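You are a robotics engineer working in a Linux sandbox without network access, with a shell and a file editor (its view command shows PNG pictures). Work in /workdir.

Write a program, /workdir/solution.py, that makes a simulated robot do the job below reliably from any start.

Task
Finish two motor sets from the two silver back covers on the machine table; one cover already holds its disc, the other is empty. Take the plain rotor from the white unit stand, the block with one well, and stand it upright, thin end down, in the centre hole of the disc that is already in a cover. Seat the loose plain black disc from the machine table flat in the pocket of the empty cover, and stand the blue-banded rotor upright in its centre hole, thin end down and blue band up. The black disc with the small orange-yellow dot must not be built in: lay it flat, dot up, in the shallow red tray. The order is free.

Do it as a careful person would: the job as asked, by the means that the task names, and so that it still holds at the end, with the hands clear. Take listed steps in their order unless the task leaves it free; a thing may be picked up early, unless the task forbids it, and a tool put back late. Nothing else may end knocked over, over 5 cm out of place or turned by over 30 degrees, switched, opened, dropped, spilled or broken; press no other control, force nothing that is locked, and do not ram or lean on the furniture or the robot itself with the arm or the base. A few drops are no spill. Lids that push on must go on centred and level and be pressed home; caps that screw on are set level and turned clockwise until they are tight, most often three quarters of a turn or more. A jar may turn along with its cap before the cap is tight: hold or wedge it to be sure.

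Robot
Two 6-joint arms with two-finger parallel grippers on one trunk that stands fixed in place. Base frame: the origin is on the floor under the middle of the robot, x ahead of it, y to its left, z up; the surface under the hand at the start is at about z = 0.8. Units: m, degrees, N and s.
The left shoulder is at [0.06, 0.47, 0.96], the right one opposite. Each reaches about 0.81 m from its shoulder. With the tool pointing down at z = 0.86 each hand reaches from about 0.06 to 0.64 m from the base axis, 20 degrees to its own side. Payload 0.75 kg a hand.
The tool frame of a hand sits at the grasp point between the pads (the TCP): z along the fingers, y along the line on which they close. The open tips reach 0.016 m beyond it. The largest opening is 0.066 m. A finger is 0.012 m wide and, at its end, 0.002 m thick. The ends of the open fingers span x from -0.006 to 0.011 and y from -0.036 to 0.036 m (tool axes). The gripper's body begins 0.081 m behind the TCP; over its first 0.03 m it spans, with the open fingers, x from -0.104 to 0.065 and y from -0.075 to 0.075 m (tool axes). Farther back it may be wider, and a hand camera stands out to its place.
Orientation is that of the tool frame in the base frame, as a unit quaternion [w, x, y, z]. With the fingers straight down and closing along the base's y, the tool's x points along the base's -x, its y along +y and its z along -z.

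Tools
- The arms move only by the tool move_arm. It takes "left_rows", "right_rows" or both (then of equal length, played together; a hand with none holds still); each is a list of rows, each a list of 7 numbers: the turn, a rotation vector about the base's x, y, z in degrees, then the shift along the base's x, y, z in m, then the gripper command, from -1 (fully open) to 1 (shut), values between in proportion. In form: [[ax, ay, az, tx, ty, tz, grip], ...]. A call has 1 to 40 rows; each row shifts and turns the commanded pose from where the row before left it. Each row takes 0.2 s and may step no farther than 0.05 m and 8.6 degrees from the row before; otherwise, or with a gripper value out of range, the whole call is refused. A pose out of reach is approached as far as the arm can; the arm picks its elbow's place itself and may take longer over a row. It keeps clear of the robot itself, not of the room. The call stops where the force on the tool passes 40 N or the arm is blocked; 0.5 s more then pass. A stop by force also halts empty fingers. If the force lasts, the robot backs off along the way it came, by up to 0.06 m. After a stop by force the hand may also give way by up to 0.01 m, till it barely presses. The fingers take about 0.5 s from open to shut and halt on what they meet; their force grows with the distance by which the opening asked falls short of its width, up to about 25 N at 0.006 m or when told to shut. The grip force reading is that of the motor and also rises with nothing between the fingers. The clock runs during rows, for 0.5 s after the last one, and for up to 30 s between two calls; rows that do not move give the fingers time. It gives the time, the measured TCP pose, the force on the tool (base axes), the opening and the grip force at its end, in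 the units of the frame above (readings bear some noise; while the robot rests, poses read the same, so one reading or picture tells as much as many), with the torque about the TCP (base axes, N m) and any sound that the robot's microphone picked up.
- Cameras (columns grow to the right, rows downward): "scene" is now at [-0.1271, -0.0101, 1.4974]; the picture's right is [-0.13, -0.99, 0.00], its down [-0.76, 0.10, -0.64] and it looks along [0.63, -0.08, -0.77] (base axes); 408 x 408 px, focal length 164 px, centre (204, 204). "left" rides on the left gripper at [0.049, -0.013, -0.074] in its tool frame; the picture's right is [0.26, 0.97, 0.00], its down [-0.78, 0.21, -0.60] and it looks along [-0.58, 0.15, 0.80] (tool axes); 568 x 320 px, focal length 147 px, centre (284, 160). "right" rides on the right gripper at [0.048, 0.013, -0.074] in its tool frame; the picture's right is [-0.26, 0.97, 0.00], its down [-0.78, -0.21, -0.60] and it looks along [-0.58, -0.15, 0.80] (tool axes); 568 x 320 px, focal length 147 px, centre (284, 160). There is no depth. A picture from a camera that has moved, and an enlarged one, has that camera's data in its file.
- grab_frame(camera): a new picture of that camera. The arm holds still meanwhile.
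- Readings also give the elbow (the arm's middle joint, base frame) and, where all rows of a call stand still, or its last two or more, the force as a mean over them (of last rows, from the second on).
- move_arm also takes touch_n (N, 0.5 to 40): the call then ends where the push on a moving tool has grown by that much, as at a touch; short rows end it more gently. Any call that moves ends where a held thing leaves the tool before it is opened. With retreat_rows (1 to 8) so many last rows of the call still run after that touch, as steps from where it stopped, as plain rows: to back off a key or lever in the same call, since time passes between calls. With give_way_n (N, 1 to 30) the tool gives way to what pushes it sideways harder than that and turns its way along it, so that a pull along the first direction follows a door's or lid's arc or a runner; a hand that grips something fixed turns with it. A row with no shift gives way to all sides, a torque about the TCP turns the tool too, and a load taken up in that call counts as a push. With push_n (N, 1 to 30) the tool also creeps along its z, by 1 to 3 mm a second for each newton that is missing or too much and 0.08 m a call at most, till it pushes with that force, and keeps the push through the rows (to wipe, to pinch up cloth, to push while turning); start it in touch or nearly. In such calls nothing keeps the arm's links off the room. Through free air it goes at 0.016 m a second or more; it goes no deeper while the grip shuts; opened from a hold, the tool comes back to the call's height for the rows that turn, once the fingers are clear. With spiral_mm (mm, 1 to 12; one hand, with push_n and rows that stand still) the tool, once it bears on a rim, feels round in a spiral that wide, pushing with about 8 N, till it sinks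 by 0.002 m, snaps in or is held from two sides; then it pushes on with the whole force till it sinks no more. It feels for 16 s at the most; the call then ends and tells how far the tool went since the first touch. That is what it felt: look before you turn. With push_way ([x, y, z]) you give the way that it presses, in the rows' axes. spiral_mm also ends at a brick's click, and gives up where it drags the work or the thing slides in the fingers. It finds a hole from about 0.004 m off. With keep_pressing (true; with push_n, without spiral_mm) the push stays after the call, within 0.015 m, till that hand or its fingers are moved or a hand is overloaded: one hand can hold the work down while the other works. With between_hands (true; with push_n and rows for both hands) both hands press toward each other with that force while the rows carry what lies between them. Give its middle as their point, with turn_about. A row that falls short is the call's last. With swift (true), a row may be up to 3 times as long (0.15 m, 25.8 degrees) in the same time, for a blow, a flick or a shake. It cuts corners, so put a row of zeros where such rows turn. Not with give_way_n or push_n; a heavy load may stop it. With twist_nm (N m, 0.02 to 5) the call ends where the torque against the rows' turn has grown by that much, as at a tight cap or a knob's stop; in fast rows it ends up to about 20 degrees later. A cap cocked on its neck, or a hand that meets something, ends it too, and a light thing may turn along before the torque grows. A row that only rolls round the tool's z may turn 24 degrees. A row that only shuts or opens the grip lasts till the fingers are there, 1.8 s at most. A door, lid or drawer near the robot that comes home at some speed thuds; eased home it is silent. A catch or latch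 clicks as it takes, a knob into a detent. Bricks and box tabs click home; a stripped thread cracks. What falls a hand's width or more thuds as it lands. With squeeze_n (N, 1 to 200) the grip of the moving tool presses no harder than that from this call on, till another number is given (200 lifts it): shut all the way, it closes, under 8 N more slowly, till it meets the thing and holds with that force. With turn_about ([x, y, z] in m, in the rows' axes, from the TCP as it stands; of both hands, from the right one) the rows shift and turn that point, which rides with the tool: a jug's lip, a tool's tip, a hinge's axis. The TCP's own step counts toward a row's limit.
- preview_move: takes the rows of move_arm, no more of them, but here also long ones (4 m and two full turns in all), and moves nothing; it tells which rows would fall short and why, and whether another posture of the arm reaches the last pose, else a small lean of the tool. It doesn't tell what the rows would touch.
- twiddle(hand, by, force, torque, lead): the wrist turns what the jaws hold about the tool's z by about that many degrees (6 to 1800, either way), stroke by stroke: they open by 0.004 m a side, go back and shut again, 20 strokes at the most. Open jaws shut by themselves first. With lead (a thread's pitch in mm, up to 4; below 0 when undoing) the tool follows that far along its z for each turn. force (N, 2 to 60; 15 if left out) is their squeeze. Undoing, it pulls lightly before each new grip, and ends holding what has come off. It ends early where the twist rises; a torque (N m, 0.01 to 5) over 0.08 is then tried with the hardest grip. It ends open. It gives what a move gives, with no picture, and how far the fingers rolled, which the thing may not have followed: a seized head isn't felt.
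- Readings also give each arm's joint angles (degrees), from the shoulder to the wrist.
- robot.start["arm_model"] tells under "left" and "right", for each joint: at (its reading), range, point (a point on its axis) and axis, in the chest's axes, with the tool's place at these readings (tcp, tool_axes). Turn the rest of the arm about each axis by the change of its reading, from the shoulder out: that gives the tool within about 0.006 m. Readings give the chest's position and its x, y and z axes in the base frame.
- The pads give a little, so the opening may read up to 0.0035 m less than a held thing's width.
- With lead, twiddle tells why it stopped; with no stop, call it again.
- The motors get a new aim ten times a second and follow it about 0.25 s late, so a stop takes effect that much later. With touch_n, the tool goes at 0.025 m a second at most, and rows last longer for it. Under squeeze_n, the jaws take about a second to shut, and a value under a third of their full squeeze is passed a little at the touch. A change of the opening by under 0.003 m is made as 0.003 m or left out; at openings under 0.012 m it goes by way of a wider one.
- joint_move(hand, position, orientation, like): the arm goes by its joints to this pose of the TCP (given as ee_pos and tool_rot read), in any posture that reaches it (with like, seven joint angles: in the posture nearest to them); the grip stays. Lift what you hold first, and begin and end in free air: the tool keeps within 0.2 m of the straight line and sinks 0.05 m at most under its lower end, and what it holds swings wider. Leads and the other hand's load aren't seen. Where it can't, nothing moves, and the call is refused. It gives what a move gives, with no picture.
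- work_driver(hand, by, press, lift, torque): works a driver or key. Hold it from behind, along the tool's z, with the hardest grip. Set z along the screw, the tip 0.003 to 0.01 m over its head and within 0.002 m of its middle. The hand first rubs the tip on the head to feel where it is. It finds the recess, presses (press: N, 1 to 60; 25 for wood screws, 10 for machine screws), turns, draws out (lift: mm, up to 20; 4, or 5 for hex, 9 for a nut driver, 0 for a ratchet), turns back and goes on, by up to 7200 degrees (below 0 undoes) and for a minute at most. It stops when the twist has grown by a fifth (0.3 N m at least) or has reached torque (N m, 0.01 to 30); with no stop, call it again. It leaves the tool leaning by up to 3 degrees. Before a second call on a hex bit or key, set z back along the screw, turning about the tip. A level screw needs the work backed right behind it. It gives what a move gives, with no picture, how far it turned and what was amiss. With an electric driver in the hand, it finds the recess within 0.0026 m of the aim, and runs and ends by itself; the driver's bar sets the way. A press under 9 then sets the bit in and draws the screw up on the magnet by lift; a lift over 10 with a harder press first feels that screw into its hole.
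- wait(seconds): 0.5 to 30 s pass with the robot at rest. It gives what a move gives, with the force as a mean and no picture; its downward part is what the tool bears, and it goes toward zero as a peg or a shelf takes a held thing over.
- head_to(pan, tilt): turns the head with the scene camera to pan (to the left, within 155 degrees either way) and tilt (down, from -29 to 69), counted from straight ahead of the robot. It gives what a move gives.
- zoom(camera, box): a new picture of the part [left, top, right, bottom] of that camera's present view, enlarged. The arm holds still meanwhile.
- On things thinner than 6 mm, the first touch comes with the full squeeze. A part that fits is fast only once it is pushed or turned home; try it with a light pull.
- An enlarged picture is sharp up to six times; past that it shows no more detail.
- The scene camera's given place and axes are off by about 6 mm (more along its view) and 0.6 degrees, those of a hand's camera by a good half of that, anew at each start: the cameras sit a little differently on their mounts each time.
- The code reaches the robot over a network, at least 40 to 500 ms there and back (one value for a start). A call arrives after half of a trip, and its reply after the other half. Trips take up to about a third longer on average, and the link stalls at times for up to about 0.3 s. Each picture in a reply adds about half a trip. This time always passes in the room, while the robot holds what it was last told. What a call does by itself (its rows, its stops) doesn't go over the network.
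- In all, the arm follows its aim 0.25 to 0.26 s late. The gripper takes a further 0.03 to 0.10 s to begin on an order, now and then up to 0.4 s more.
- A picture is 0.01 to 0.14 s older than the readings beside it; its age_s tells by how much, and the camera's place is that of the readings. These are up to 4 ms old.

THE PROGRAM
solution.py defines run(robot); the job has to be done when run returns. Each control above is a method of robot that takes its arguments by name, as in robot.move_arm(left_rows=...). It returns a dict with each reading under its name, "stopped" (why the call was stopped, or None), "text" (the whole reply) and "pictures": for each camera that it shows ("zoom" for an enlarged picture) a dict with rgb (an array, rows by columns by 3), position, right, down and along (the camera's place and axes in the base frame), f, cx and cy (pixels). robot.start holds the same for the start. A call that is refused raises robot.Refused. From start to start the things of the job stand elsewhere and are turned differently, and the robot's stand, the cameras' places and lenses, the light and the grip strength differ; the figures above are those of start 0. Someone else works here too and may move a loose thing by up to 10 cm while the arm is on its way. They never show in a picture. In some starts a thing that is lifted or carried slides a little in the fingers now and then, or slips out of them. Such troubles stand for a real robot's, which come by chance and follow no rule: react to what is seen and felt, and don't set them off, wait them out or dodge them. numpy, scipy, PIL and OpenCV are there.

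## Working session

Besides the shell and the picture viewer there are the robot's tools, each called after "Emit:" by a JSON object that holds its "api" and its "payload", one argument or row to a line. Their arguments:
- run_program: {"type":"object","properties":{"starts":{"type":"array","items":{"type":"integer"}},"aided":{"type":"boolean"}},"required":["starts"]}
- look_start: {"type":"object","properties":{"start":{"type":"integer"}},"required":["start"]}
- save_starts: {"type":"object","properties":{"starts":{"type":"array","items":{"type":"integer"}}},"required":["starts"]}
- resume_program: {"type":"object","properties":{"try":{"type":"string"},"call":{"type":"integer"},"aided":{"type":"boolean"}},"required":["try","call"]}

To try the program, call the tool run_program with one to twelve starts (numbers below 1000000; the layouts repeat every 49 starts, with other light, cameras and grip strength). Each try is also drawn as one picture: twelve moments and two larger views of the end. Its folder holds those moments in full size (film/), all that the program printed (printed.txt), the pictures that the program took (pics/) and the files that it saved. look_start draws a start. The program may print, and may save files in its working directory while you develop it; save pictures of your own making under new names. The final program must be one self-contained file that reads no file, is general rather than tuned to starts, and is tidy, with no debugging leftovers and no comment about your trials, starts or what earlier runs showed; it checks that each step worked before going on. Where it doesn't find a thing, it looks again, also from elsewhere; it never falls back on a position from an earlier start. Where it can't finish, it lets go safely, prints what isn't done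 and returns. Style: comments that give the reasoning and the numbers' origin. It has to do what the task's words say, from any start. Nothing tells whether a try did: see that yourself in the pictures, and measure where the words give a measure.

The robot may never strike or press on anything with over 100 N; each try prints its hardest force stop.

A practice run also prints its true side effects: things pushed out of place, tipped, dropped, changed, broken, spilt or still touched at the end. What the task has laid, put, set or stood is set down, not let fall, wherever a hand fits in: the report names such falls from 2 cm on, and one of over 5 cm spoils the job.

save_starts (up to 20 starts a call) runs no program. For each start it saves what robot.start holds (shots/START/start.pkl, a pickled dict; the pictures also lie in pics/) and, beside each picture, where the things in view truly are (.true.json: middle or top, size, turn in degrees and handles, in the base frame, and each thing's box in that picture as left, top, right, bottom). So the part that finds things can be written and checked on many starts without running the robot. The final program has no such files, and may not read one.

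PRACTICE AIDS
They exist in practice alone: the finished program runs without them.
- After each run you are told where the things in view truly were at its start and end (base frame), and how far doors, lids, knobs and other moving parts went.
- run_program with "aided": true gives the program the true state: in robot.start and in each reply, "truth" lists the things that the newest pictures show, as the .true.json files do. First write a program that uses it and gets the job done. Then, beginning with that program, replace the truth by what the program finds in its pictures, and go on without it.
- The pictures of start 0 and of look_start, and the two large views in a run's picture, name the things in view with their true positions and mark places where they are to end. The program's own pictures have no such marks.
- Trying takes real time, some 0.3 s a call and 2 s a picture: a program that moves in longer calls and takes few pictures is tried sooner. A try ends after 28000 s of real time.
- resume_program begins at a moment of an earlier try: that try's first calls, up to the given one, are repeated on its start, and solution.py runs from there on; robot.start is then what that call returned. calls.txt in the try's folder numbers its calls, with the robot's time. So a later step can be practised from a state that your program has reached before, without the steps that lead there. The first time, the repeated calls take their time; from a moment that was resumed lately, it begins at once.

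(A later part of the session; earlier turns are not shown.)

```bash
cd /workdir/dev; cat parts/40_belief.py parts/50_arm.py
```

```text
# ---------------------------------------------------------------- what is known, and how well

class Belief:
    """A Kalman filter over named blocks of small corrections."""

    def __init__(self):
        self.mean, self.cov, self.blocks = np.zeros(0), np.zeros((0, 0)), {}

    def reset(self, key, sigma):
        """Make a block zero, with this spread and no tie to the others."""
        if key not in self.blocks:
            self.blocks[key] = np.arange(len(sigma)) + len(self.mean)
            self.mean, self.cov = np.pad(self.mean, (0, len(sigma))), np.pad(self.cov, (0, len(sigma)))
        self.fade(key, 0, sigma)

    def fade(self, key, keep, sigma):
        """Keep this share of a block; the rest becomes unknown again, with spread sigma."""
        index = self.blocks[key]
        self.mean[index] *= keep
        self.cov[index] *= keep
        self.cov[:, index] *= keep
        self.loosen(key, np.sqrt(1 - keep ** 2) * np.asarray(sigma))

    def loosen(self, key, sigma):
        index = self.blocks[key]
        self.cov[index, index] += np.square(sigma)

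    def __getitem__(self, key):
        return self.mean[self.blocks[key]]

    def linearise(self, pose_of, keys):
        """A pose that depends on these blocks, and the Jacobian of its twist."""
        pose, jacobian = pose_of(), np.zeros((6, len(self.mean)))
        for i in np.concatenate([self.blocks[key] for key in keys]):
            self.mean[i] += 1e-5
            jacobian[:, i] = twist_between(pose, pose_of()) / 1e-5
            self.mean[i] -= 1e-5
        return pose, jacobian

    def update(self, pose_of, keys, fit):
        """Take in a fitted outline. Iterated, because the arms' errors reach several degrees."""
        before = self.mean.copy()
        for _ in range(3):
            pose, jacobian = self.linearise(pose_of, keys)
            rows = fit.rows @ jacobian
            news = fit.values - fit.rows @ twist_between(fit.pose, pose) + rows @ (self.mean - before)
            gain = np.linalg.solve(rows @ self.cov @ rows.T + np.eye(len(rows)), rows @ self.cov).T
            self.mean = before + gain @ news
        keep = np.eye(len(self.mean)) - gain @ rows
        self.cov = keep @ self.cov @ keep.T + gain @ gain.T


class Fit:
    """An outline laid on a picture's edges, starting from a pose in the camera's frame.

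    outline_at(pose) gives the rows that show; prior and spread are the expected pose and the
    covariance of its twist. Afterwards rows @ twist = values is what the edges say, in units
    of their own uncertainty, and support is the share of the outline that lies on an edge.
    """

    EDGE_NOISE = 0.8    # px; more than the grain gives, as neighbouring errors go together

    def __init__(self, view, outline_at, pose, prior, spread):
        self.support, self.count, self.pose = 0.0, 0, pose
        weight = np.linalg.inv(spread + 1e-12 * np.eye(6))
        for reach in (5, 3.5, 2.5, 2, 2):
            points, pixels, normals, looks = in_picture(view, outline_at(self.pose), self.pose)
            if len(points) < 12:
                return
            offset, found = view.find_edges(pixels, normals, looks, reach)
            rates = np.einsum("nk,nkj->nj", normals, view.pixel_rates(points, self.pose[:3, 3]))
            away, step = twist_between(prior, self.pose), np.zeros(6)
            for _ in range(4):      # Cauchy weights leave out edges that belong to other things
                trust = found / (1 + ((offset - rates @ step) / (0.3 * reach)) ** 2)
                weighted = rates.T * trust / self.EDGE_NOISE ** 2
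                step = np.linalg.solve(weighted @ rates + weight, weighted @ offset - weight @ away)
            self.pose, offset = nudged(self.pose, step), offset - rates @ step
        on_edge = found & (np.abs(offset) < 1.0 + 0.15 * MM * view.f / self.pose[2, 3])
        self.support, self.count = on_edge.mean(), int(on_edge.sum())
        away = twist_between(prior, self.pose)
        self.surprise = np.sqrt(away @ weight @ away)
        # Errors that all points share: the model's own (0.1 mm, 0.3 degrees, 0.3 % in size,
        # which reads as distance), the picture's centre and the blur's bias (0.25 px each).
        shared = np.c_[rates * np.repeat([0.1 * MM, 0.3 * DEG], 3), rates[:, :3] @ self.pose[:3, 3] * 0.003,
                       0.25 * normals, np.full(len(normals), 0.25)]
        noise = np.diag(self.EDGE_NOISE ** 2 / np.maximum(trust, 1e-6)) + shared @ shared.T
        white = np.linalg.solve(np.linalg.cholesky(noise), np.c_[rates, offset])
        basis, self.rows = np.linalg.qr(white[:, :6])
        self.values = basis.T @ white[:, 6]


def in_picture(view, rows, pose, anywhere=False):
    """Camera points, pixels, pixel normals and looks of those rows that the picture shows."""
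    points = apply(pose, rows[:, :3])
    pixels = view.project(points)
    along, outward = (view.project(points + 1e-4 * rows[:, k:k + 3] @ pose[:3, :3].T) - pixels
                      for k in (3, 6))
    normals = unit(along[:, ::-1] * [1, -1] + 1e-12)
    normals *= np.where((normals * outward).sum(1) < 0, -1, 1)[:, None]
    shown = (view.shows(pixels) | anywhere) & (points[:, 2] > 0.02)
    return points[shown], pixels[shown], normals[shown], rows[shown, 9].astype(int)


def search(view, outline_at, pose, spread, tries=80):
    """Where the outline lies best, as (score, pose) with the best first.

    All shifts in the picture that the spread allows are scored; what the spread leaves open
    besides (distance, tilt) is drawn at random, as often as it changes the outline's shape.
    """
    points = in_picture(view, outline_at(pose), pose)[0]
    if len(points) < 12:
        return []
    rates = view.pixel_rates(points, pose[:3, 3])
    mean_rate = rates.mean(0)
    shift_cov = mean_rate @ spread @ mean_rate.T + np.eye(2)
    by_shift = spread @ mean_rate.T @ np.linalg.inv(shift_cov)
    rest = spread - by_shift @ mean_rate @ spread
    values, vectors = np.linalg.eigh(rest)
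    root = vectors * np.sqrt(np.maximum(values, 0))
    change = np.sqrt(((rates @ root) ** 2).sum() / len(points))     # px
    blur = 2.0 if view.f / pose[2, 3] > 2000 else 1.2               # finer than 0.5 mm a pixel?
    reach = min(3.5 * np.sqrt(np.linalg.eigvalsh(shift_cov)[1]) + 2, 160)
    draws = np.random.default_rng(0).normal(size=(int(np.clip(4 * change ** 2, 1, tries)), 6))
    draws[0] = 0
    found = []
    for draw in draws:
        guess = nudged(pose, root @ draw)
        _, pixels, normals, looks = in_picture(view, outline_at(guess), guess)
        if len(pixels) < 0.6 * len(points):
            continue
        scores, shifts = view.score_shifts(pixels, normals, looks, reach, blur, round(blur))
        scores -= 0.004 * ((shifts @ np.linalg.inv(shift_cov)) * shifts).sum(-1)    # prefer the near
        best = np.unravel_index(scores.argmax(), scores.shape)
        found.append((scores[best], nudged(guess, by_shift @ shifts[best])))
    return sorted(found, key=lambda entry: -entry[0])


def best_fit(view, outline_at, pose, spread):
    """The best supported fit among the search's best guesses, or None."""
    fits = [Fit(view, outline_at, guess, pose, spread)
            for _, guess in search(view, outline_at, pose, spread)[:6]]
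    fits = [fit for fit in fits if fit.count >= 12]
    return max(fits, key=lambda fit: fit.support - 0.004 * fit.surprise ** 2, default=None)


# ---------------------------------------------------------------- one arm

class Arm:
    """Where the tool truly is, and how to bring it somewhere in spite of the joints' friction.

    The joints read wrong by a fixed angle each (zero), the tool lies a little off even then
    (wander), and the camera sits a little off its place (mount). All three are in the belief.
    """

    # Friction holds a joint until the command leads it by this much, either way. The
    # shoulder's grows with its torque.
    PLAY = np.array([0.13, 0.2, 0.36, 0.22, 0.24, 0.2]) * DEG
    PLAY_PER_NM = np.array([0, 0.16, 0, 0, 0, 0]) * DEG
    # How far a joint sinks under a load's torque.
    GIVE_PER_NM = np.array([0, 0.5, 0.25, 0.8, 0.8, 0.8]) * DEG
    # A rotor is near the payload. Above about 11.3 N m (as Chain.torques counts them) the
    # shoulder still holds and sinks, but no longer rises.
    SHOULDER_LIMIT = 10.7
    # A joint that is moved at all sticks again about this far from where it should.
    SCATTER = np.array([0.06, 0.11, 0.12, 0.2, 0.2, 0.18]) * DEG
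    # Spreads, from the errors that the task states: 2 to 6 degrees at the tool, most of it
    # in the roll of the forearm; 3 mm and 0.3 degrees at the camera.
    ZERO = np.array([1.5, 1.0, 1.2, 3.5, 1.5, 1.5]) * DEG
    WANDER, MOUNT = spreads(1.2, 0.5), spreads(2.5, 0.3)

    def __init__(self, robot, belief, side):
        self.robot, self.belief, self.side = robot, belief, side
        self.chain = Chain(robot.start, side)
        self.keys = [(side, "zero"), (side, "wander"), (side, "mount")]
        for key, sigma in zip(self.keys, (self.ZERO, self.WANDER, self.MOUNT)):
            belief.reset(key, sigma)
        self.read_pose = self.command = self.reading(robot.start)
        self.mount = inverse(self.read_pose) @ View(robot.start["pictures"][side]).read_pose
        self.sag, self.friction, self.limit = np.zeros(6), np.ones(6), self.SHOULDER_LIMIT
        self.grip, self.held = -1.0, None
        self.note(robot.start)

    def reading(self, reply):
        w, x, y, z = reply[self.side + "_tool_rot"]
        return frame(reply[self.side + "_ee_pos"], Rotation.from_quat([x, y, z, w]).as_matrix())

    def note(self, reply):
        pose = self.reading(reply)
        travel = np.linalg.norm(twist_between(self.read_pose, pose) * [1, 1, 1, 0.2, 0.2, 0.2])
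        self.belief.fade(self.keys[1], np.exp(-travel / 0.25), self.WANDER)
        # The joints are reported to 0.1 degrees, which is a millimetre at the tool; the pose,
        # good to 0.1 mm and 0.07 degrees, supplies the finer part.
        rounded = np.radians(reply[self.side + "_joint angles"])[Chain.JOINTS]
        rough, jacobian = self.chain.jacobian(rounded)
        spread = np.diag(spreads(0.1, 0.07) ** 2) / (0.03 * DEG) ** 2
        self.joints = rounded + jacobian.T @ np.linalg.solve(jacobian @ jacobian.T + spread,
                                                             twist_between(rough, pose))
        self.read_pose = pose
        self.opening = reply[self.side + "_gripper_width"]

    def tool_at(self, joints):
        return nudged(self.chain.pose(joints + self.belief[self.keys[0]]), self.belief[self.keys[1]])

    @property
    def tool(self):
        return self.tool_at(self.joints)

    @property
    def camera_in_tool(self):
        return nudged(self.mount, self.belief[self.keys[2]])

    def in_range(self, joints, leeway=0.0):
        low, high = self.chain.roomy.T
        return ((joints > low - leeway) & (joints < high + leeway)).all()

    def joints_for(self, goal, leeway=0.0):
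        """The readings at which the tool truly is at the goal, or None if there are none."""
        joints = self.chain.solve(nudged(goal, -self.belief[self.keys[1]]))
        if joints is None:
            return None
        joints = joints - self.belief[self.keys[0]]
        return joints if self.in_range(joints, leeway) else None

    def torques(self, joints, thing=None):
        thing = thing or self.held
        return self.chain.torques(joints, thing.shape.MASS if thing else 0.0)

    def overload(self, joints, thing=None):
        """By how much the shoulder is too weak to rise here with a thing (or with what it holds)."""
        return sum(self.torques(joints, thing))[1] - self.limit

    def can_go(self, joints, onward):
        return onward[1] >= joints[1] or self.overload(joints) < 0

    def aim(self, joints, way=0.0):
        """The command that holds the joints at these readings, or draws them along a way."""
        own, load = self.torques(joints)
        sag = self.sag - self.GIVE_PER_NM * load
        sag[1] -= (0.31 * own[1] - 0.85) * DEG      # the arm's own weight is not fully balanced
        return joints + sag + way * self.friction * (self.PLAY + self.PLAY_PER_NM * np.abs(own + load))

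    def send(self, aims):
        """Command these joint angles, a row each."""
        rows = []
        for aim in aims:
            goal = self.chain.pose(aim)
            step = twist_between(self.command, goal)
            parts = int(max(np.linalg.norm(step[:3]) / 0.048, np.linalg.norm(step[3:]) / (8.3 * DEG))) + 1
            rows += [[*(step[3:] / parts / DEG).tolist(), *(step[:3] / parts).tolist(), self.grip]] * parts
            self.command = goal
        for first in range(0, len(rows), 40):
            reply = self.robot.move_arm(**{self.side + "_rows": rows[first:first + 40]})
            self.note(reply)
            if reply["stopped"]:
                self.command, self.sag = self.read_pose, np.zeros(6)
                raise Trouble(f"the {self.side} arm stopped: {reply['stopped']}")

    def follow(self, path, learn=True):
        """Go through these joint readings.

        Each joint's command leads it by its play and its sag. At the end the lead is taken
        back, or the joint would creep on. What is still missing then corrects the lead.
        """
        path = np.vstack([self.joints, path])
        ways = np.tanh(np.diff(path, axis=0) / (0.01 * DEG))
        aims = [self.aim(joints, way) for joints, way in zip(path[1:], ways)]
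        self.send([self.aim(path[0], 0.8 * ways[0]), *aims, aims[-1], self.aim(path[-1])])
        short = (path[-1] - self.joints) * np.abs(ways[-1])
        if short[1] < -1.5 * DEG and self.overload(self.joints) > -1.5:     # it stalls sooner than thought
            self.limit += min(0, self.overload(self.joints) - 0.4)
        elif learn:
            if np.abs(path[-1] - path[0]).max() < 2 * DEG:  # the sag is unchanged, so doubt the friction too
                play = np.abs(aims[-1] - self.aim(path[-1])) + 0.1 * DEG
                self.friction = np.clip(self.friction + 0.25 * ways[-1] * short / play, 0.7, 1.4)
                short = 0.4 * short
            self.sag = np.clip(self.sag + short, -1.5 * DEG, 1.5 * DEG)

    def miss(self, joints, part, goal):
        """What a part (a frame in the tool) lacks of a goal, as a twist, and its Jacobian.

        Discs and rotors are round, so a turn about the part's z does not count as a miss.
        """
        tool, jacobian = self.tool_at(joints), self.chain.jacobian(joints + self.belief[self.keys[0]])[1]
        pose = tool @ part
        jacobian[:3] += np.cross(jacobian[3:].T, pose[:3, 3] - tool[:3, 3]).T
        return np.r_[goal[:3, 3] - pose[:3, 3], np.cross(pose[:3, 2], goal[:3, 2])], jacobian

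    def step_by(self, chosen, error, jacobian, tolerance):
        """The step of some joints that best removes an error, and what it is expected to leave."""
        error, rates = error / tolerance, jacobian * chosen / tolerance[:, None]
        step = np.linalg.solve(rates.T @ rates + np.eye(6) / (3 * DEG) ** 2, rates.T @ error)
        return step, ((error - rates @ step) ** 2).sum() + ((rates * self.SCATTER) ** 2).sum()

    def line(self, part, goal, step=10 * MM, tolerance=spreads(0.1, (0.1, 0.1, 3)), learn=True):
        """Bring a part straight to a goal. Where the shoulder cannot rise, the hand swings
        round the part's axis, which lets the elbow do the lifting."""
        start = self.tool @ part
        twist = self.miss(self.joints, part, goal)[0]
        count = int(max(np.linalg.norm(twist[:3]) / step, np.linalg.norm(twist[3:]) / (3 * DEG))) + 1
        path = [self.joints]
        for k in range(count):
            waypoint = nudged(start, twist * (k + 1) / count)
            for chosen in (1, 1, 1, 1, 1, 1), (1, 0, 1, 1, 1, 1):
                joints = path[-1]
                for _ in range(3):
                    joints = joints + self.step_by(chosen, *self.miss(joints, part, waypoint), tolerance)[0]
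                if self.can_go(path[-1], joints):
                    break
            if not self.in_range(joints, 10 * DEG):
                raise Trouble(f"the {self.side} arm does not reach")
            path.append(joints)
        self.follow(path[1:], learn)

    def shift(self, shift, **options):
        part = upright_at(self.tool)
        self.line(part, shifted(self.tool @ part, shift), **options)

    def edge_toward(self, part, goal, tolerance, learn=True):
        """A small move, by those joints whose help is worth more than their scatter."""
        miss = self.miss(self.joints, part, goal)
        options = [self.step_by(chosen, *miss, tolerance) for chosen in itertools.product((0, 1), repeat=6)][1:]
        ends = (self.joints + step for step, _ in sorted(options, key=lambda option: option[1]))
        self.follow([next(end for end in ends if self.can_go(self.joints, end))], learn)

    def settle(self, part, goal, tolerance, tries=6):
        """Correct until a part is within the tolerance of its goal; whether it is."""
        for count in range(tries + 1):
            error = self.miss(self.joints, part, goal)[0] / tolerance
            if max(np.hypot(*error[:2]), np.abs(error[2:]).max()) < 1:
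                return True
            if count < tries:
                self.edge_toward(part, goal, tolerance)
        return False

    def set_jaws(self, opening):
        """Open to a width, or shut with 0. The command is linear from 66 mm to nothing."""
        self.grip = float(np.clip(1 - opening / (33 * MM), -1, 1))
        self.send([self.aim(self.joints)] * 4)
```

```bash
cd /workdir/dev; cat parts/60_world.py
```

```text
# ---------------------------------------------------------------- seeing the things

class Thing:
    """A part with its pose, on the table or in a hand. Its correction is in its own axes."""

    def __init__(self, belief, name, shape):
        self.belief, self.name, self.shape = belief, name, shape
        self.base = self.holder = None      # no base: its place is not known

    def put(self, pose, sigma, holder=None):
        self.base, self.holder = inverse(holder.tool) @ pose if holder else pose, holder
        self.belief.reset(self.name, sigma)

    @property
    def local(self):
        twist = self.belief[self.name]
        return self.base @ frame(twist[:3], rot(twist[3:]))

    @property
    def pose(self):
        return self.holder.tool @ self.local if self.holder else self.local

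    @property
    def place(self):
        return self.pose[:3, 3]

    def sliding(self, shift_mm, turn_degrees):
        """Spread of a move over the table, in the thing's axes."""
        upward = np.abs(self.pose[2, :3]).round()
        return spreads(shift_mm * (1 - upward), turn_degrees * upward)


class Eye:
    """A camera; it takes enlarged pictures of given places."""

    def __init__(self, robot, belief, arm=None):
        self.robot, self.belief, self.arm = robot, belief, arm
        self.name = arm.side if arm else "scene"
        self.whole = View(robot.start["pictures"][self.name])
        self.keys = arm.keys if arm else ["scene"]
        if not arm:
            belief.reset("scene", spreads((6, 6, 10), 0.6))     # as the task states

    @property
    def pose(self):
        if self.arm:
            return self.arm.tool @ self.arm.camera_in_tool
        twist = self.belief["scene"]
        return self.whole.read_pose @ frame(twist[:3], rot(twist[3:]))

    def bounds(self, points):
        """Corners of the part of the whole picture in which these points lie."""
        pixels = np.clip(self.whole.project(apply(inverse(self.pose), points)), 0, self.whole.size)
        return pixels.min(0), pixels.max(0)

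    def zoom(self, corner, size):
        return self.robot.zoom(camera=self.name, box=np.r_[corner, corner + size].tolist())["pictures"]["zoom"]

    def masked(self, view):
        view.hidden[:] = 0
        if self.arm:
            for finger in Gripper.on_both(Gripper.HULL, self.arm.opening):
                pixels = view.project(apply(inverse(self.arm.camera_in_tool), finger))
                hull = cv2.convexHull(np.rint(pixels).astype(np.int32))
                cv2.fillConvexPoly(view.hidden, hull, 1)
                cv2.polylines(view.hidden, [hull], True, 1, thickness=9)
        return view

    def close_up(self, points, margin):
        """The points with a margin (px of the whole picture), enlarged six times at the most."""
        low, high = self.bounds(points)
        size = self.whole.size * np.clip(((high - low + 2 * margin) / self.whole.size).max(), 1 / 6, 1)
        return self.masked(View(self.zoom(np.clip((low + high - size) / 2, 0, self.whole.size - size), size)))

    def panorama(self, points):
        """Enlarged tiles joined to one picture; each is scaled to the whole picture's exposure."""
        size = self.whole.size // (2 if self.arm else 6)
        low, high = self.bounds(points)
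        counts = np.clip(np.ceil((high - low) / size), 1, self.whole.size // size).astype(int)
        first = np.clip((low + high - counts * size) // 2, 0, self.whole.size - counts * size).astype(int)
        whole = self.robot.grab_frame(camera=self.name)["pictures"][self.name]["rgb"]
        corners = [first + size * [i, j] for j in range(counts[1]) for i in range(counts[0])]
        tiles = [self.zoom(corner, size) for corner in corners]
        parts = [tile["rgb"] * whole[v:v + size[1], u:u + size[0]].mean() / tile["rgb"].mean()
                 for tile, (u, v) in zip(tiles, corners)]
        rows = [np.hstack(parts[k:k + counts[0]]) for k in range(0, len(parts), counts[0])]
        return self.masked(View({**tiles[0], "rgb": np.vstack(rows).astype(np.float32)}))


class World:
    """The arms, the cameras and the things, and all looking."""

    # The part of the table that is searched: what the hands can reach, in cells of 12 cm.
    CELLS = np.array(list(itertools.product(np.arange(0.27, 0.8, 0.12), np.arange(-0.48, 0.49, 0.12), [0])))

    def __init__(self, robot):
        self.belief = belief = Belief()
        self.arms = [Arm(robot, belief, side) for side in ("right", "left")]
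        self.eyes = {arm: Eye(robot, belief, arm) for arm in [None] + self.arms}
        self.things = [Thing(belief, name, shape) for name, shape in (
            ("stand", Stand), ("tray", Tray), ("filled cover", Cover), ("empty cover", EmptyCover),
            ("built-in disc", SeatedDisc), ("plain disc", Disc), ("dotted disc", Disc),
            ("plain rotor", Rotor), ("blue-banded rotor", BlueRotor))]
        (self.stand, self.tray, self.filled_cover, self.empty_cover, self.built_in_disc,
         self.plain_disc, self.dotted_disc, self.plain_rotor, self.blue_rotor) = self.things

    def known(self, *left_out):
        return [thing for thing in self.things if thing.base is not None and thing not in left_out]

    def screens(self, thing):
        """The neighbours that may hide part of a thing."""
        return [(inverse(other.pose) @ thing.pose, other.shape.cylinders) for other in self.known(thing)
                if len(other.shape.cylinders) and np.linalg.norm(other.place - thing.place) < 0.25]

    def expect(self, eye, thing):
        """The thing's pose before a camera: as a function of the belief, its blocks, and its spread."""
        def pose_of():
            return inverse(eye.pose) @ thing.pose
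        keys = list(dict.fromkeys(eye.keys + [thing.name] + (thing.holder.keys if thing.holder else [])))
        jacobian = self.belief.linearise(pose_of, keys)[1]
        return pose_of, keys, jacobian @ self.belief.cov @ jacobian.T

    def match(self, view, eye, thing):
        """The thing's outline fitted near where it is believed to be, or None if it is not there."""
        pose_of, _, spread = self.expect(eye, thing)
        screens = self.screens(thing)
        fit = best_fit(view, lambda pose: thing.shape.edges(pose, screens), pose_of(), spread)
        if fit and fit.support > 0.5 and fit.surprise < 5.5 and thing.shape.has_colour(view, fit.pose, screens):
            return fit
        return None

    def measure(self, view, eye, thing):
        fit = self.match(view, eye, thing)
        if fit:
            self.belief.update(*self.expect(eye, thing)[:2], fit)
        return fit

    def sweep(self, view, eye, shape):
        """Poses on the table at which the picture looks like the shape, the likeliest first."""
        camera, found = eye.pose, []
        for cell, yaw in itertools.product(self.CELLS, shape.yaws):
            pose = inverse(camera) @ frame(cell, rot(yaw * UP)) @ shape.resting
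            rows = shape.edges(pose)[::2]
            _, pixels, normals, looks = in_picture(view, rows, pose, anywhere=True)
            if pose[2, 3] < 0.1 or len(pixels) < len(rows):
                continue
            per_metre = view.f / pose[2, 3]
            scores, shifts = view.score_shifts(pixels, normals, looks, 0.07 * per_metre, 2.5, 3)
            best = np.unravel_index(scores.argmax(), scores.shape)
            rates = view.pixel_rates(pose[None, :3, 3], pose[:3, 3])[0, :, :3] @ camera[:2, :3].T
            pose = shifted(camera @ pose, np.r_[np.linalg.solve(rates, shifts[best]), 0])
            if shape.has_colour(view, inverse(camera) @ pose):
                found.append((scores[best], pose))
        distinct = []
        for _, pose in sorted(found, key=lambda entry: -entry[0]):
            if len(distinct) < 8 and all(np.linalg.norm((pose - other)[:3, 3]) > 0.02 for other in distinct):
                distinct.append(pose)
        return distinct

    def look(self, arm, thing):
        """Measure a thing with a hand's camera. True if it is there, None if it is out of view.

        What the hand holds is measured in the same picture, which ties the two together best.
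        """
        eye = self.eyes[arm]
        pose_of, _, spread = self.expect(eye, thing)
        pose = pose_of()
        points = in_picture(eye.masked(eye.whole), thing.shape.edges(pose, self.screens(thing)), pose)[0]
        if len(points) < 24:
            return None
        rates = eye.whole.pixel_rates(points, pose[:3, 3])
        margin = 3 + 3 * np.sqrt(np.einsum("nki,ij,nkj->nk", rates, spread, rates).max())
        view = eye.close_up(apply(eye.pose, points), margin)
        if arm.held not in (None, thing):
            self.measure(view, eye, arm.held)
        return bool(self.measure(view, eye, thing))

    def confirm(self, arm, thing):
        """Look at a thing that may have shifted; a wider second look comes before giving it up."""
        for doubt in (1, 5):
            if thing.holder:    # the pads fix it across the jaws; it can slide and swing between them
                self.belief.loosen(thing.name, doubt * spreads((1.5, 0.15, 1.5), (0.5, 2.5, 0)))
            else:
                self.belief.loosen(thing.name, doubt * thing.sliding(1.5, 1.5))
            if self.look(arm, thing):
                return
        raise Trouble(f"the {self.eyes[arm].name} camera does not show the {thing.name} where it should be")

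    def look_round(self, arm, count, *left_out):
        """Measure the things nearest to a hand. They are its landmarks and its obstacles."""
        near = sorted((thing for thing in self.known(*left_out) if not thing.holder and thing is not self.tray),
                      key=lambda thing: np.linalg.norm(thing.place - arm.tool[:3, 3]))
        for thing in near:
            if count and self.look(arm, thing):
                count -= 1

    def measure_fingers(self, arm):
        """Find the camera's true place on the hand from where it sees the fingertips."""
        def pose_of():
            return inverse(arm.camera_in_tool)
        rows, eye, keys = Gripper.outline(arm.opening), self.eyes[arm], arm.keys[2:]
        view = eye.close_up(apply(arm.tool, rows[:, :3]), 10)
        view.hidden[:] = 0
        pose, jacobian = self.belief.linearise(pose_of, keys)
        fit = best_fit(view, lambda _: rows, pose, jacobian @ self.belief.cov @ jacobian.T)
        if fit and fit.support > 0.8:
            self.belief.update(pose_of, keys, fit)
            return True
        return False

    def is_itself(self, view, thing, pose):
        """Tell look-alikes apart by the dot, the band, and the disc in the cover."""
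        if thing in (self.plain_disc, self.dotted_disc):    # the dot is a fiftieth of the face
            return (view.share("yellow", apply(pose, Disc.spots)) > 0.006) == (thing is self.dotted_disc)
        if thing is self.plain_rotor:
            return not view.share("blue", apply(pose, BlueRotor.bare(BlueRotor.spots, pose))) > 0.4
        return thing is not self.filled_cover or view.share("black", apply(pose @ Cover.seat, Disc.spots)) > 0.35

    def whereabouts(self, view, eye, thing):
        """Groups of poses (with the shape that shows there) in which a missing thing may be."""
        covers = [cover for cover in (self.filled_cover, self.empty_cover) if cover.base is not None]
        if issubclass(thing.shape, Disc):
            yield [(cover.pose @ Cover.seat, SeatedDisc) for cover in covers
                   if (cover is self.filled_cover) == (thing is self.built_in_disc)]
            if thing is not self.built_in_disc:
                yield [(pose, Disc) for pose in self.sweep(view, eye, Disc)]
            return
        if issubclass(thing.shape, Rotor):
            seats = [cover.pose @ frame(-Rotor.FOOT * UP) for cover in covers]
            seats += [self.stand.pose @ Stand.seat] if self.stand.base is not None else []
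            yield [(pose, thing.shape) for pose in seats]
        yield [(pose, thing.shape) for pose in self.sweep(view, eye, thing.shape)]

    def find(self, view, eye, thing):
        """Search a picture for a thing whose place is not known."""
        def settle_at(pose, shape):
            thing.shape = shape
            thing.put(pose, np.zeros(6))
            self.belief.loosen(thing.name, thing.sliding(8, 6) + spreads(0.5, 0.2))

        family = next(kind for kind in (Disc, Cover, Rotor, Stand, Tray) if issubclass(thing.shape, kind))
        rivals = [other.place for other in self.known(thing) if issubclass(other.shape, family)]
        for group in self.whereabouts(view, eye, thing):
            found = []
            for pose, shape in group:
                settle_at(pose, shape)
                fit = self.match(view, eye, thing)
                if (fit and self.is_itself(view, thing, fit.pose) and all(
                        np.linalg.norm((eye.pose @ fit.pose)[:3, 3] - place) > 0.035 for place in rivals)):
                    found.append((fit.support - 0.01 * fit.surprise ** 2, pose, shape, fit))
            thing.base = None
            if found:
                _, pose, shape, fit = max(found, key=lambda entry: entry[0])
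                settle_at(pose, shape)
                # The guess came from this same picture, so it must not count as knowledge.
                self.belief.loosen(thing.name, thing.sliding(100, 30))
                self.belief.update(*self.expect(eye, thing)[:2], fit)
                return

    def survey(self):
        """Check each thing at its last place from the head, and search for those that are not there."""
        eye = self.eyes[None]
        view = self.overview = eye.panorama(self.CELLS + TABLE_Z * UP)
        for thing in self.known():
            if not thing.holder:
                self.belief.loosen(thing.name, thing.sliding(2, 2))
                if not self.measure(view, eye, thing):
                    thing.base = None
        for thing in self.things:
            if thing.base is None:
                self.find(view, eye, thing)
```

```bash
cd /workdir/dev; cat parts/70_plans.py parts/80_job.py
```

```text
# ---------------------------------------------------------------- choosing grips and ways

HEADINGS = [rot(angle * DEG * UP) for angle in range(0, 360, 15)]
RIM_BELOW_TIPS = 2.5 * MM   # a gripped disc stands out this far below the fingertips


def is_disc(thing):
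    return issubclass(thing.shape, Disc)


def is_lying(thing, pose):
    return not is_disc(thing) and abs(pose[2, 2]) < 0.5


def opening_for(thing):
    """Discs need the whole opening; a rotor gets 7 mm a side, which fits between neighbours."""
    return 66 * MM if is_disc(thing) else 2 * Rotor.RADIUS + 14 * MM


def grips_of(thing):
    """Tool poses in a thing's frame, the jaws along its y, each with a penalty in mm of room."""
    grips = []
    if is_disc(thing):
        for lean in (5, 15, 25, 35, 45):    # leaning reaches farther, but holds less of the rim
            axes = attitude(0, lean * DEG)
            lowest = axes @ [Gripper.TIP_X[1], 0, Gripper.TIP]
            contact = axes @ [(1.2 + lean / 15) * MM, 0, Gripper.TIP]
            place = -contact[0], 0, RIM_BELOW_TIPS - Disc.THICKNESS - lowest[2]
            grips.append((frame(place, axes), 0.15 * abs(lean - 12)))
        return grips
    # A rotor is held at its centre of mass, 5 mm up the body. At about 50 degrees of lean the
    # camera sees the foot and the hole, and the hand's body clears the rotor's top.
    for lean in (40, 45, 50, 55, 60, 65, 75, 90, 110):
        axes = attitude(0, lean * DEG)
        grips.append((frame(5 * MM * UP - axes @ [0, 0, 3 * MM], axes), 0.1 * abs(lean - 50)))
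    return grips


def way_out(thing, pose, tool):
    """The shift that takes the open fingers just clear of a thing."""
    if is_disc(thing):
        return 15 * MM * UP
    return 42 * MM * UP if is_lying(thing, pose) else -52 * MM * tool[:3, 2]


class Berth:
    """Where a thing is to be set down: poses whose places count from an anchor, if there is one."""

    def __init__(self, anchor, poses, touching=(), rise=35 * MM):
        self.anchor, self.poses, self.touching, self.rise = anchor, poses, touching, rise

    def pose(self, choice, height=0.0):
        return shifted(choice, (self.anchor.place if self.anchor else 0) + height * UP)


class Planner:
    """Picks hands, grips and ways by the room that they leave."""

    AMPLE, LEAST = 15 * MM, -2 * MM     # a neighbour that is nudged by 2 mm comes to no harm

    def __init__(self, world):
        self.world = world

    def room(self, arm, joints, opening, load=None, touching=(), floor=0.0):
        """The least gap between the arm and the things. load is (thing, its pose in the tool).

        Fingers and load may touch the things named. Unknown things on the table (racks, a scale)
        are flat, so a floor above the table keeps the arm off them.
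        """
        tool, (_, axis_points, _) = arm.tool_at(joints), arm.chain.forward(joints)
        shares = np.linspace(0, 1, 7)[:, None]
        links = np.vstack([axis_points[2] + shares * (axis_points[4] - axis_points[2]),
                           apply(tool, np.outer([-0.15, -0.18], UP))])
        body = np.vstack([np.c_[apply(tool, Gripper.BODY[:, :3]), Gripper.BODY[:, 3]],
                          np.c_[links, np.full(len(links), 42 * MM)]])
        hand = Gripper.fingers(opening)
        if load:
            hand = np.vstack([hand, apply(load[1], load[0].shape.surface())])
        hand = apply(tool, hand)
        gaps = [(body[:, 2] - body[:, 3]).min() - TABLE_Z - 22 * MM, hand[:, 2].min() - floor]
        for thing in self.world.known(load and load[0]):
            into = inverse(thing.pose)
            gaps.append((thing.shape.gap(apply(into, body[:, :3])) - body[:, 3]).min())
            if thing not in touching and np.linalg.norm(thing.place - tool[:3, 3]) < 0.3:
                gaps.append(thing.shape.gap(apply(into, hand)).min())
        return min(gaps)

    def merit(self, arm, thing, pose, grip, rise, touching, taking):
        """Room at a grip on a thing in this pose (mm), less the strain of the posture."""
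        tool = pose @ grip
        out = way_out(thing, pose, tool)
        postures = [arm.joints_for(shifted(tool, shift)) for shift in (0, out, rise * UP)]
        if any(joints is None for joints in postures):
            return -np.inf
        load = None if taking else (thing, inverse(grip))
        room = self.room(arm, postures[0], opening_for(thing), load, (thing, *touching))
        if room < self.LEAST:
            return -np.inf
        _, _, elbow, roll, bend, spin = np.abs(postures[0]) / DEG
        strain = 6 * max(0, 2 - elbow / 24) + 8 * max(0, 1.8 - bend / 20) + roll / 35 + spin / 60
        strain += 10 * max(0, -tool[0, 2])      # the machine's controls lie beyond the parts
        overload = arm.overload(postures[0], thing)
        strain += 3 * max(0, overload + 0.5)
        if overload > -0.3 and not is_lying(thing, pose):   # to swing round it the hand must be aslant
            aslant = np.cross(unit((tool[:3, 3] - arm.chain.shoulder) * [1, 1, 0]), tool[:3, 2])[2]
            strain += 30 * max(0, 0.4 - abs(aslant))
        return min(room, self.AMPLE) / MM - strain

    def best_stance(self, arm, thing, grip):
        """The turn about the thing's own axis from which it is best taken: (merit, turn)."""
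        pose = thing.pose
        turns = [np.eye(3)] if is_lying(thing, pose) else HEADINGS
        return max(((self.merit(arm, thing, pose @ frame(axes=turn), grip, 45 * MM, (), True), frame(axes=turn))
                    for turn in turns), key=lambda option: option[0])

    def best_choice(self, arm, thing, grip, berth):
        """The pose of a berth that is best reached with a grip: (merit, pose)."""
        return max(((self.merit(arm, thing, berth.pose(choice), grip, berth.rise, berth.touching, False), choice)
                    for choice in berth.poses), key=lambda option: option[0])

    def transfer(self, thing, berth):
        """The best (merit, arm, grip, stance) to bring a thing to a berth in one go."""
        options = [(-np.inf, None, None, None)]
        for arm, (grip, penalty) in itertools.product(self.world.arms, grips_of(thing)):
            taking, stance = self.best_stance(arm, thing, grip)
            if taking > -np.inf:
                setting = self.best_choice(arm, thing, grip, berth)[0]
                options.append((0.7 * min(taking, setting) + 0.15 * (taking + setting) - penalty, arm, grip, stance))
        return max(options, key=lambda option: option[0])

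    def rise_to_clear(self, thing):
        """How far a held thing has to go straight up to be free of the table and its neighbours."""
        points = apply(thing.pose, thing.shape.surface())
        for rise in np.arange(0, 80, 5) * MM:
            raised = points + rise * UP
            if raised[:, 2].min() > TABLE_Z + 35 * MM and all(
                    other.shape.gap(apply(inverse(other.pose), raised)).min() > 15 * MM
                    for other in self.world.known(thing)):
                break
        return rise

    def free_room(self, arm, joints, floor=10 * MM):
        load = (arm.held, arm.held.local) if arm.held else None
        return self.room(arm, joints, arm.opening, load, floor=TABLE_Z + floor)

    def relieve(self, arm):
        """Draw a load in with wrist and elbow until the shoulder can lift it."""
        steps = np.array([(0, 0, *step, 0) for step in itertools.product((-1, 0, 1), (-4, 0, 4), (-3, 0, 3))]) * DEG
        path, least = [arm.joints], min(self.free_room(arm, arm.joints, 25 * MM), 15 * MM) - 2 * MM
        while arm.overload(path[-1]) > -0.2:
            now = arm.overload(path[-1])
            lighter = (joints for joints in sorted(path[-1] + steps, key=arm.overload)
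                       if arm.overload(joints) < now - 0.01 and arm.in_range(joints, 3 * DEG))
            onward = next((joints for joints in lighter if self.free_room(arm, joints, 25 * MM) > least), None)
            if onward is None:
                break
            path.append(onward)
        if len(path) > 1:
            arm.follow(path[1:])

    def travel(self, arm, goal):
        """Go by the joints, raising the shoulder at either end no more than the way needs."""
        if arm.held:
            self.relieve(arm)
        start, end = arm.joints, arm.joints_for(goal, 10 * DEG)
        if end is None:
            raise Trouble(f"the {arm.side} arm does not reach")
        ends = np.array([arm.tool[:3, 3], goal[:3, 3]])
        at_ends = np.array([self.free_room(arm, start), self.free_room(arm, end)])
        shoulder, best = np.eye(6)[1] * DEG, (-np.inf, None)
        for first, last in sorted(itertools.product((0, 3, 6, 10, 15, 22, 30), repeat=2), key=sum):
            corners, path, spare = [start, start - first * shoulder, end - last * shoulder, end], [start], np.inf
            for a, b in zip(corners, corners[1:]):      # rows of 4 degrees a joint, 2 at the arm's root
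                count = int(np.ceil(np.abs((b - a) / [2, 2, 2.5, 4, 4, 5]).max() / DEG))
                path += [a + (b - a) * (k + 1) / count for k in range(count)]
            for before, joints in zip(path, path[1:]):  # 25 mm to spare, or less close to an end that has less
                away = np.linalg.norm(ends - arm.tool_at(joints)[:3, 3], axis=1)
                spare = min(spare, self.free_room(arm, joints) - min(25 * MM, *(at_ends + 0.25 * away - 3 * MM)),
                            np.inf if arm.can_go(before, joints) else -14 * MM)
                if spare < best[0]:
                    break
            best = max(best, (spare, path[1:]), key=lambda option: option[0])
            if spare >= 0:
                break
        if best[0] < -15 * MM:
            raise Trouble(f"the {arm.side} arm has no clear way")
        arm.follow(best[1])


# ---------------------------------------------------------------- the job

class Job:
    """Takes, carries and sets down; every step is checked with a camera before the next."""

    def __init__(self, robot):
        self.world = world = World(robot)
        self.planner = Planner(world)
        self.steps = [(world.plain_rotor, world.built_in_disc), (world.dotted_disc, world.tray),
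                      (world.plain_disc, world.empty_cover), (world.blue_rotor, world.plain_disc)]

    def cover_of(self, disc):
        return self.world.filled_cover if disc is self.world.built_in_disc else self.world.empty_cover

    def is_done(self, thing, anchor):
        if thing.base is None or anchor.base is None or thing.holder:
            return False
        pose = inverse(anchor.pose) @ thing.pose
        if anchor is self.world.tray:
            return (np.abs(pose[:2, 3]) < Tray.HALF - Disc.RADIUS).all() and tilt_of(pose) < 4 * DEG
        if is_disc(thing):
            return np.linalg.norm((pose - Cover.seat)[:3, 3]) < 3.5 * MM and tilt_of(pose) < 4 * DEG
        foot = apply(pose, Rotor.FOOT * UP)
        return np.hypot(*foot[:2]) < 4 * MM and foot[2] < -15 * MM and tilt_of(pose) < 6 * DEG

    def berth_at(self, thing, anchor):
        if anchor is self.world.tray:
            places = apply(frame(axes=anchor.pose[:3, :3]), [(x * MM, y * MM, Tray.FLOOR + Disc.THICKNESS)
                                                             for x in (-22, 0, 22) for y in (-22, 0, 22)])
            return Berth(anchor, [frame(place, turn) for place in places for turn in HEADINGS], rise=50 * MM)
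        if is_disc(thing):      # the pocket has no room for fingers, so they come to rest on its rim
            place, touching = (Cover.TOP - RIM_BELOW_TIPS + Disc.THICKNESS) * UP, (anchor,)
            return Berth(anchor, [frame(place, turn) for turn in HEADINGS], touching)
        place, touching = -(Cover.seat[2, 3] + Rotor.FOOT) * UP, (anchor, self.cover_of(anchor))
        return Berth(anchor, [frame(place, turn) for turn in HEADINGS], touching, rise=45 * MM)

    def park(self, arm):
        """Beside the work, where the head sees past the arm."""
        place = 0.33, np.sign(arm.chain.shoulder[1]) * 0.44, 1.04
        if np.linalg.norm(arm.tool[:3, 3] - place) > 0.03:
            self.planner.travel(arm, frame(place, attitude(0, 0)))

    def take(self, arm, thing, grip, stance):
        world, part = self.world, inverse(grip)
        out = way_out(thing, thing.pose, thing.pose @ stance @ grip)

        def short_of_it(share, more=0.0):
            """The pose at which the thing would lie in a hand that is still on its way in."""
            return shifted(thing.pose, share * out + more * unit(out))

        arm.set_jaws(opening_for(thing))
        stands = [short_of_it(1, more) @ stance @ grip for more in (0.05, 0.025, 0)]
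        self.planner.travel(arm, next((tool for tool in stands if arm.joints_for(tool) is not None), stands[-1]))
        world.confirm(arm, thing)
        world.look_round(arm, 2, thing)
        arm.line(part, short_of_it(1))
        world.confirm(arm, thing)
        arm.settle(part, short_of_it(1), spreads((1.5, 1.5, 3), (1.5, 1.5, 4)))
        out = way_out(thing, thing.pose, arm.tool)
        arm.line(part, short_of_it(0, 2 * MM), step=5 * MM)
        world.confirm(arm, thing)
        arm.settle(part, thing.pose, spreads((1.2, 1.2, 0.8) if is_disc(thing) else 2, (1.5, 1.5, 4)))
        arm.set_jaws(0)
        # The jaws centre the thing. Its y is laid along them, as it can slide only across that.
        local = inverse(arm.tool) @ thing.pose
        across = unit(np.cross([0, 1, 0], local[:3, 2]))
        local = frame(local[:3, 3] * [1, 0, 1], np.c_[across, np.cross(local[:3, 2], across), local[:3, 2]])
        thing.put(arm.tool @ local, spreads((1, 0.5, 1), (1.5, 2, 0)), arm)
        arm.held = thing
        self.check_hold(arm)

    def check_hold(self, arm):
        thing = arm.held
        if abs(arm.opening - (2 * thing.shape.RADIUS - 1.5 * MM)) > 4 * MM:
            thing.base = thing.holder = arm.held = None
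            raise Trouble(f"the {thing.name} is not in the fingers, which read {arm.opening / MM:.0f} mm")
        self.world.confirm(arm, thing)

    def lift(self, arm):
        """Straight up until the load is clear. Only a rotor in a hole has to keep its line."""
        thing = arm.held
        if is_disc(thing) or is_lying(thing, thing.pose):
            tolerance = spreads((3, 3, 0.3), (1, 1, 3))
        else:
            tolerance = spreads(0.1, (0.1, 0.1, 3))
        goal = shifted(thing.pose, self.planner.rise_to_clear(thing) * UP)
        for _ in range(3):
            if thing.place[2] > goal[2, 3] - 7 * MM:
                return
            arm.line(thing.local, goal, 4 * MM, tolerance)
        raise Trouble(f"the {thing.name} does not come up")

    def set_down(self, arm, berth):
        world, thing, anchor = self.world, arm.held, berth.anchor
        self.lift(arm)
        self.check_hold(arm)
        merit, choice = self.planner.best_choice(arm, thing, inverse(thing.local), berth)
        if merit == -np.inf:
            raise Trouble(f"the {arm.side} hand cannot set the {thing.name} down there")

        def goal(height):
            return berth.pose(choice, height)

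        def look():
            self.check_hold(arm)
            world.confirm(arm, anchor)

        self.planner.travel(arm, goal(berth.rise) @ inverse(thing.local))
        look()
        world.look_round(arm, 2, anchor)
        if not is_disc(thing):
            self.insert(arm, goal, look)
        else:
            arm.line(thing.local, goal(10 * MM))
            look()
            arm.settle(thing.local, goal(6 * MM), spreads((0.8, 0.8, 2), (1.5, 1.5, 4)))
            arm.edge_toward(thing.local, goal(-2 * MM), spreads((0.6, 0.6, 1.5), (2, 2, 4)), learn=False)
        self.let_go(arm)
        if is_disc(thing) and anchor is world.empty_cover:
            thing.shape = SeatedDisc
            thing.put(anchor.pose @ Cover.seat, spreads((1.5, 1.5, 2), (3, 3, 0)))
            anchor.shape = Cover
            world.confirm(arm, anchor)
        world.confirm(arm, thing)

    def insert(self, arm, goal, look):
        depth, rotor, down = Cover.seat[2, 3], arm.held, frame(Rotor.FOOT * UP)

        def foot_to(height):
            """The foot, and its goal at a height above the disc's face."""
            return rotor.local @ down, goal(depth + height) @ down

        def height():
            return -arm.miss(arm.joints, *foot_to(0))[0][2]

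        for _ in range(6):
            arm.line(*foot_to(6 * MM))
            look()
            arm.settle(*foot_to(3 * MM), spreads((0.6, 0.6, 1.5), (1.5, 1.5, 5)))
            arm.edge_toward(*foot_to(-8 * MM), spreads((0.5, 0.5, 2), (2, 2, 5)), learn=False)
            if height() < -3 * MM:
                break
        else:
            raise Trouble("the rotor does not go in")
        for _ in range(3):
            arm.line(*foot_to(-depth - 3 * MM), step=3 * MM, learn=False)
            if height() < -depth + 3 * MM:
                break

    def let_go(self, arm):
        thing = arm.held
        thing.put(thing.pose, spreads(2, (2, 2, 0)))
        arm.held = None
        arm.set_jaws(opening_for(thing))
        arm.shift(way_out(thing, thing.pose, arm.tool) + (30 * MM * UP if is_disc(thing) else 0), step=5 * MM)

    def run(self):
        world = self.world
        for arm in world.arms:
            self.park(arm)
        world.survey()
        for arm in world.arms:
            world.measure_fingers(arm)
        for thing, anchor in self.steps:
            berth = self.berth_at(thing, anchor)
            merit, arm, grip, stance = self.planner.transfer(thing, berth)
            print(thing.name, merit, arm and arm.side)
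            if arm:
                for other in world.arms:
                    if other is not arm:
                        self.park(other)
                self.take(arm, thing, grip, stance)
                self.set_down(arm, berth)
            print("done", self.is_done(thing, anchor))


def run(robot):
    Job(robot).run()
```

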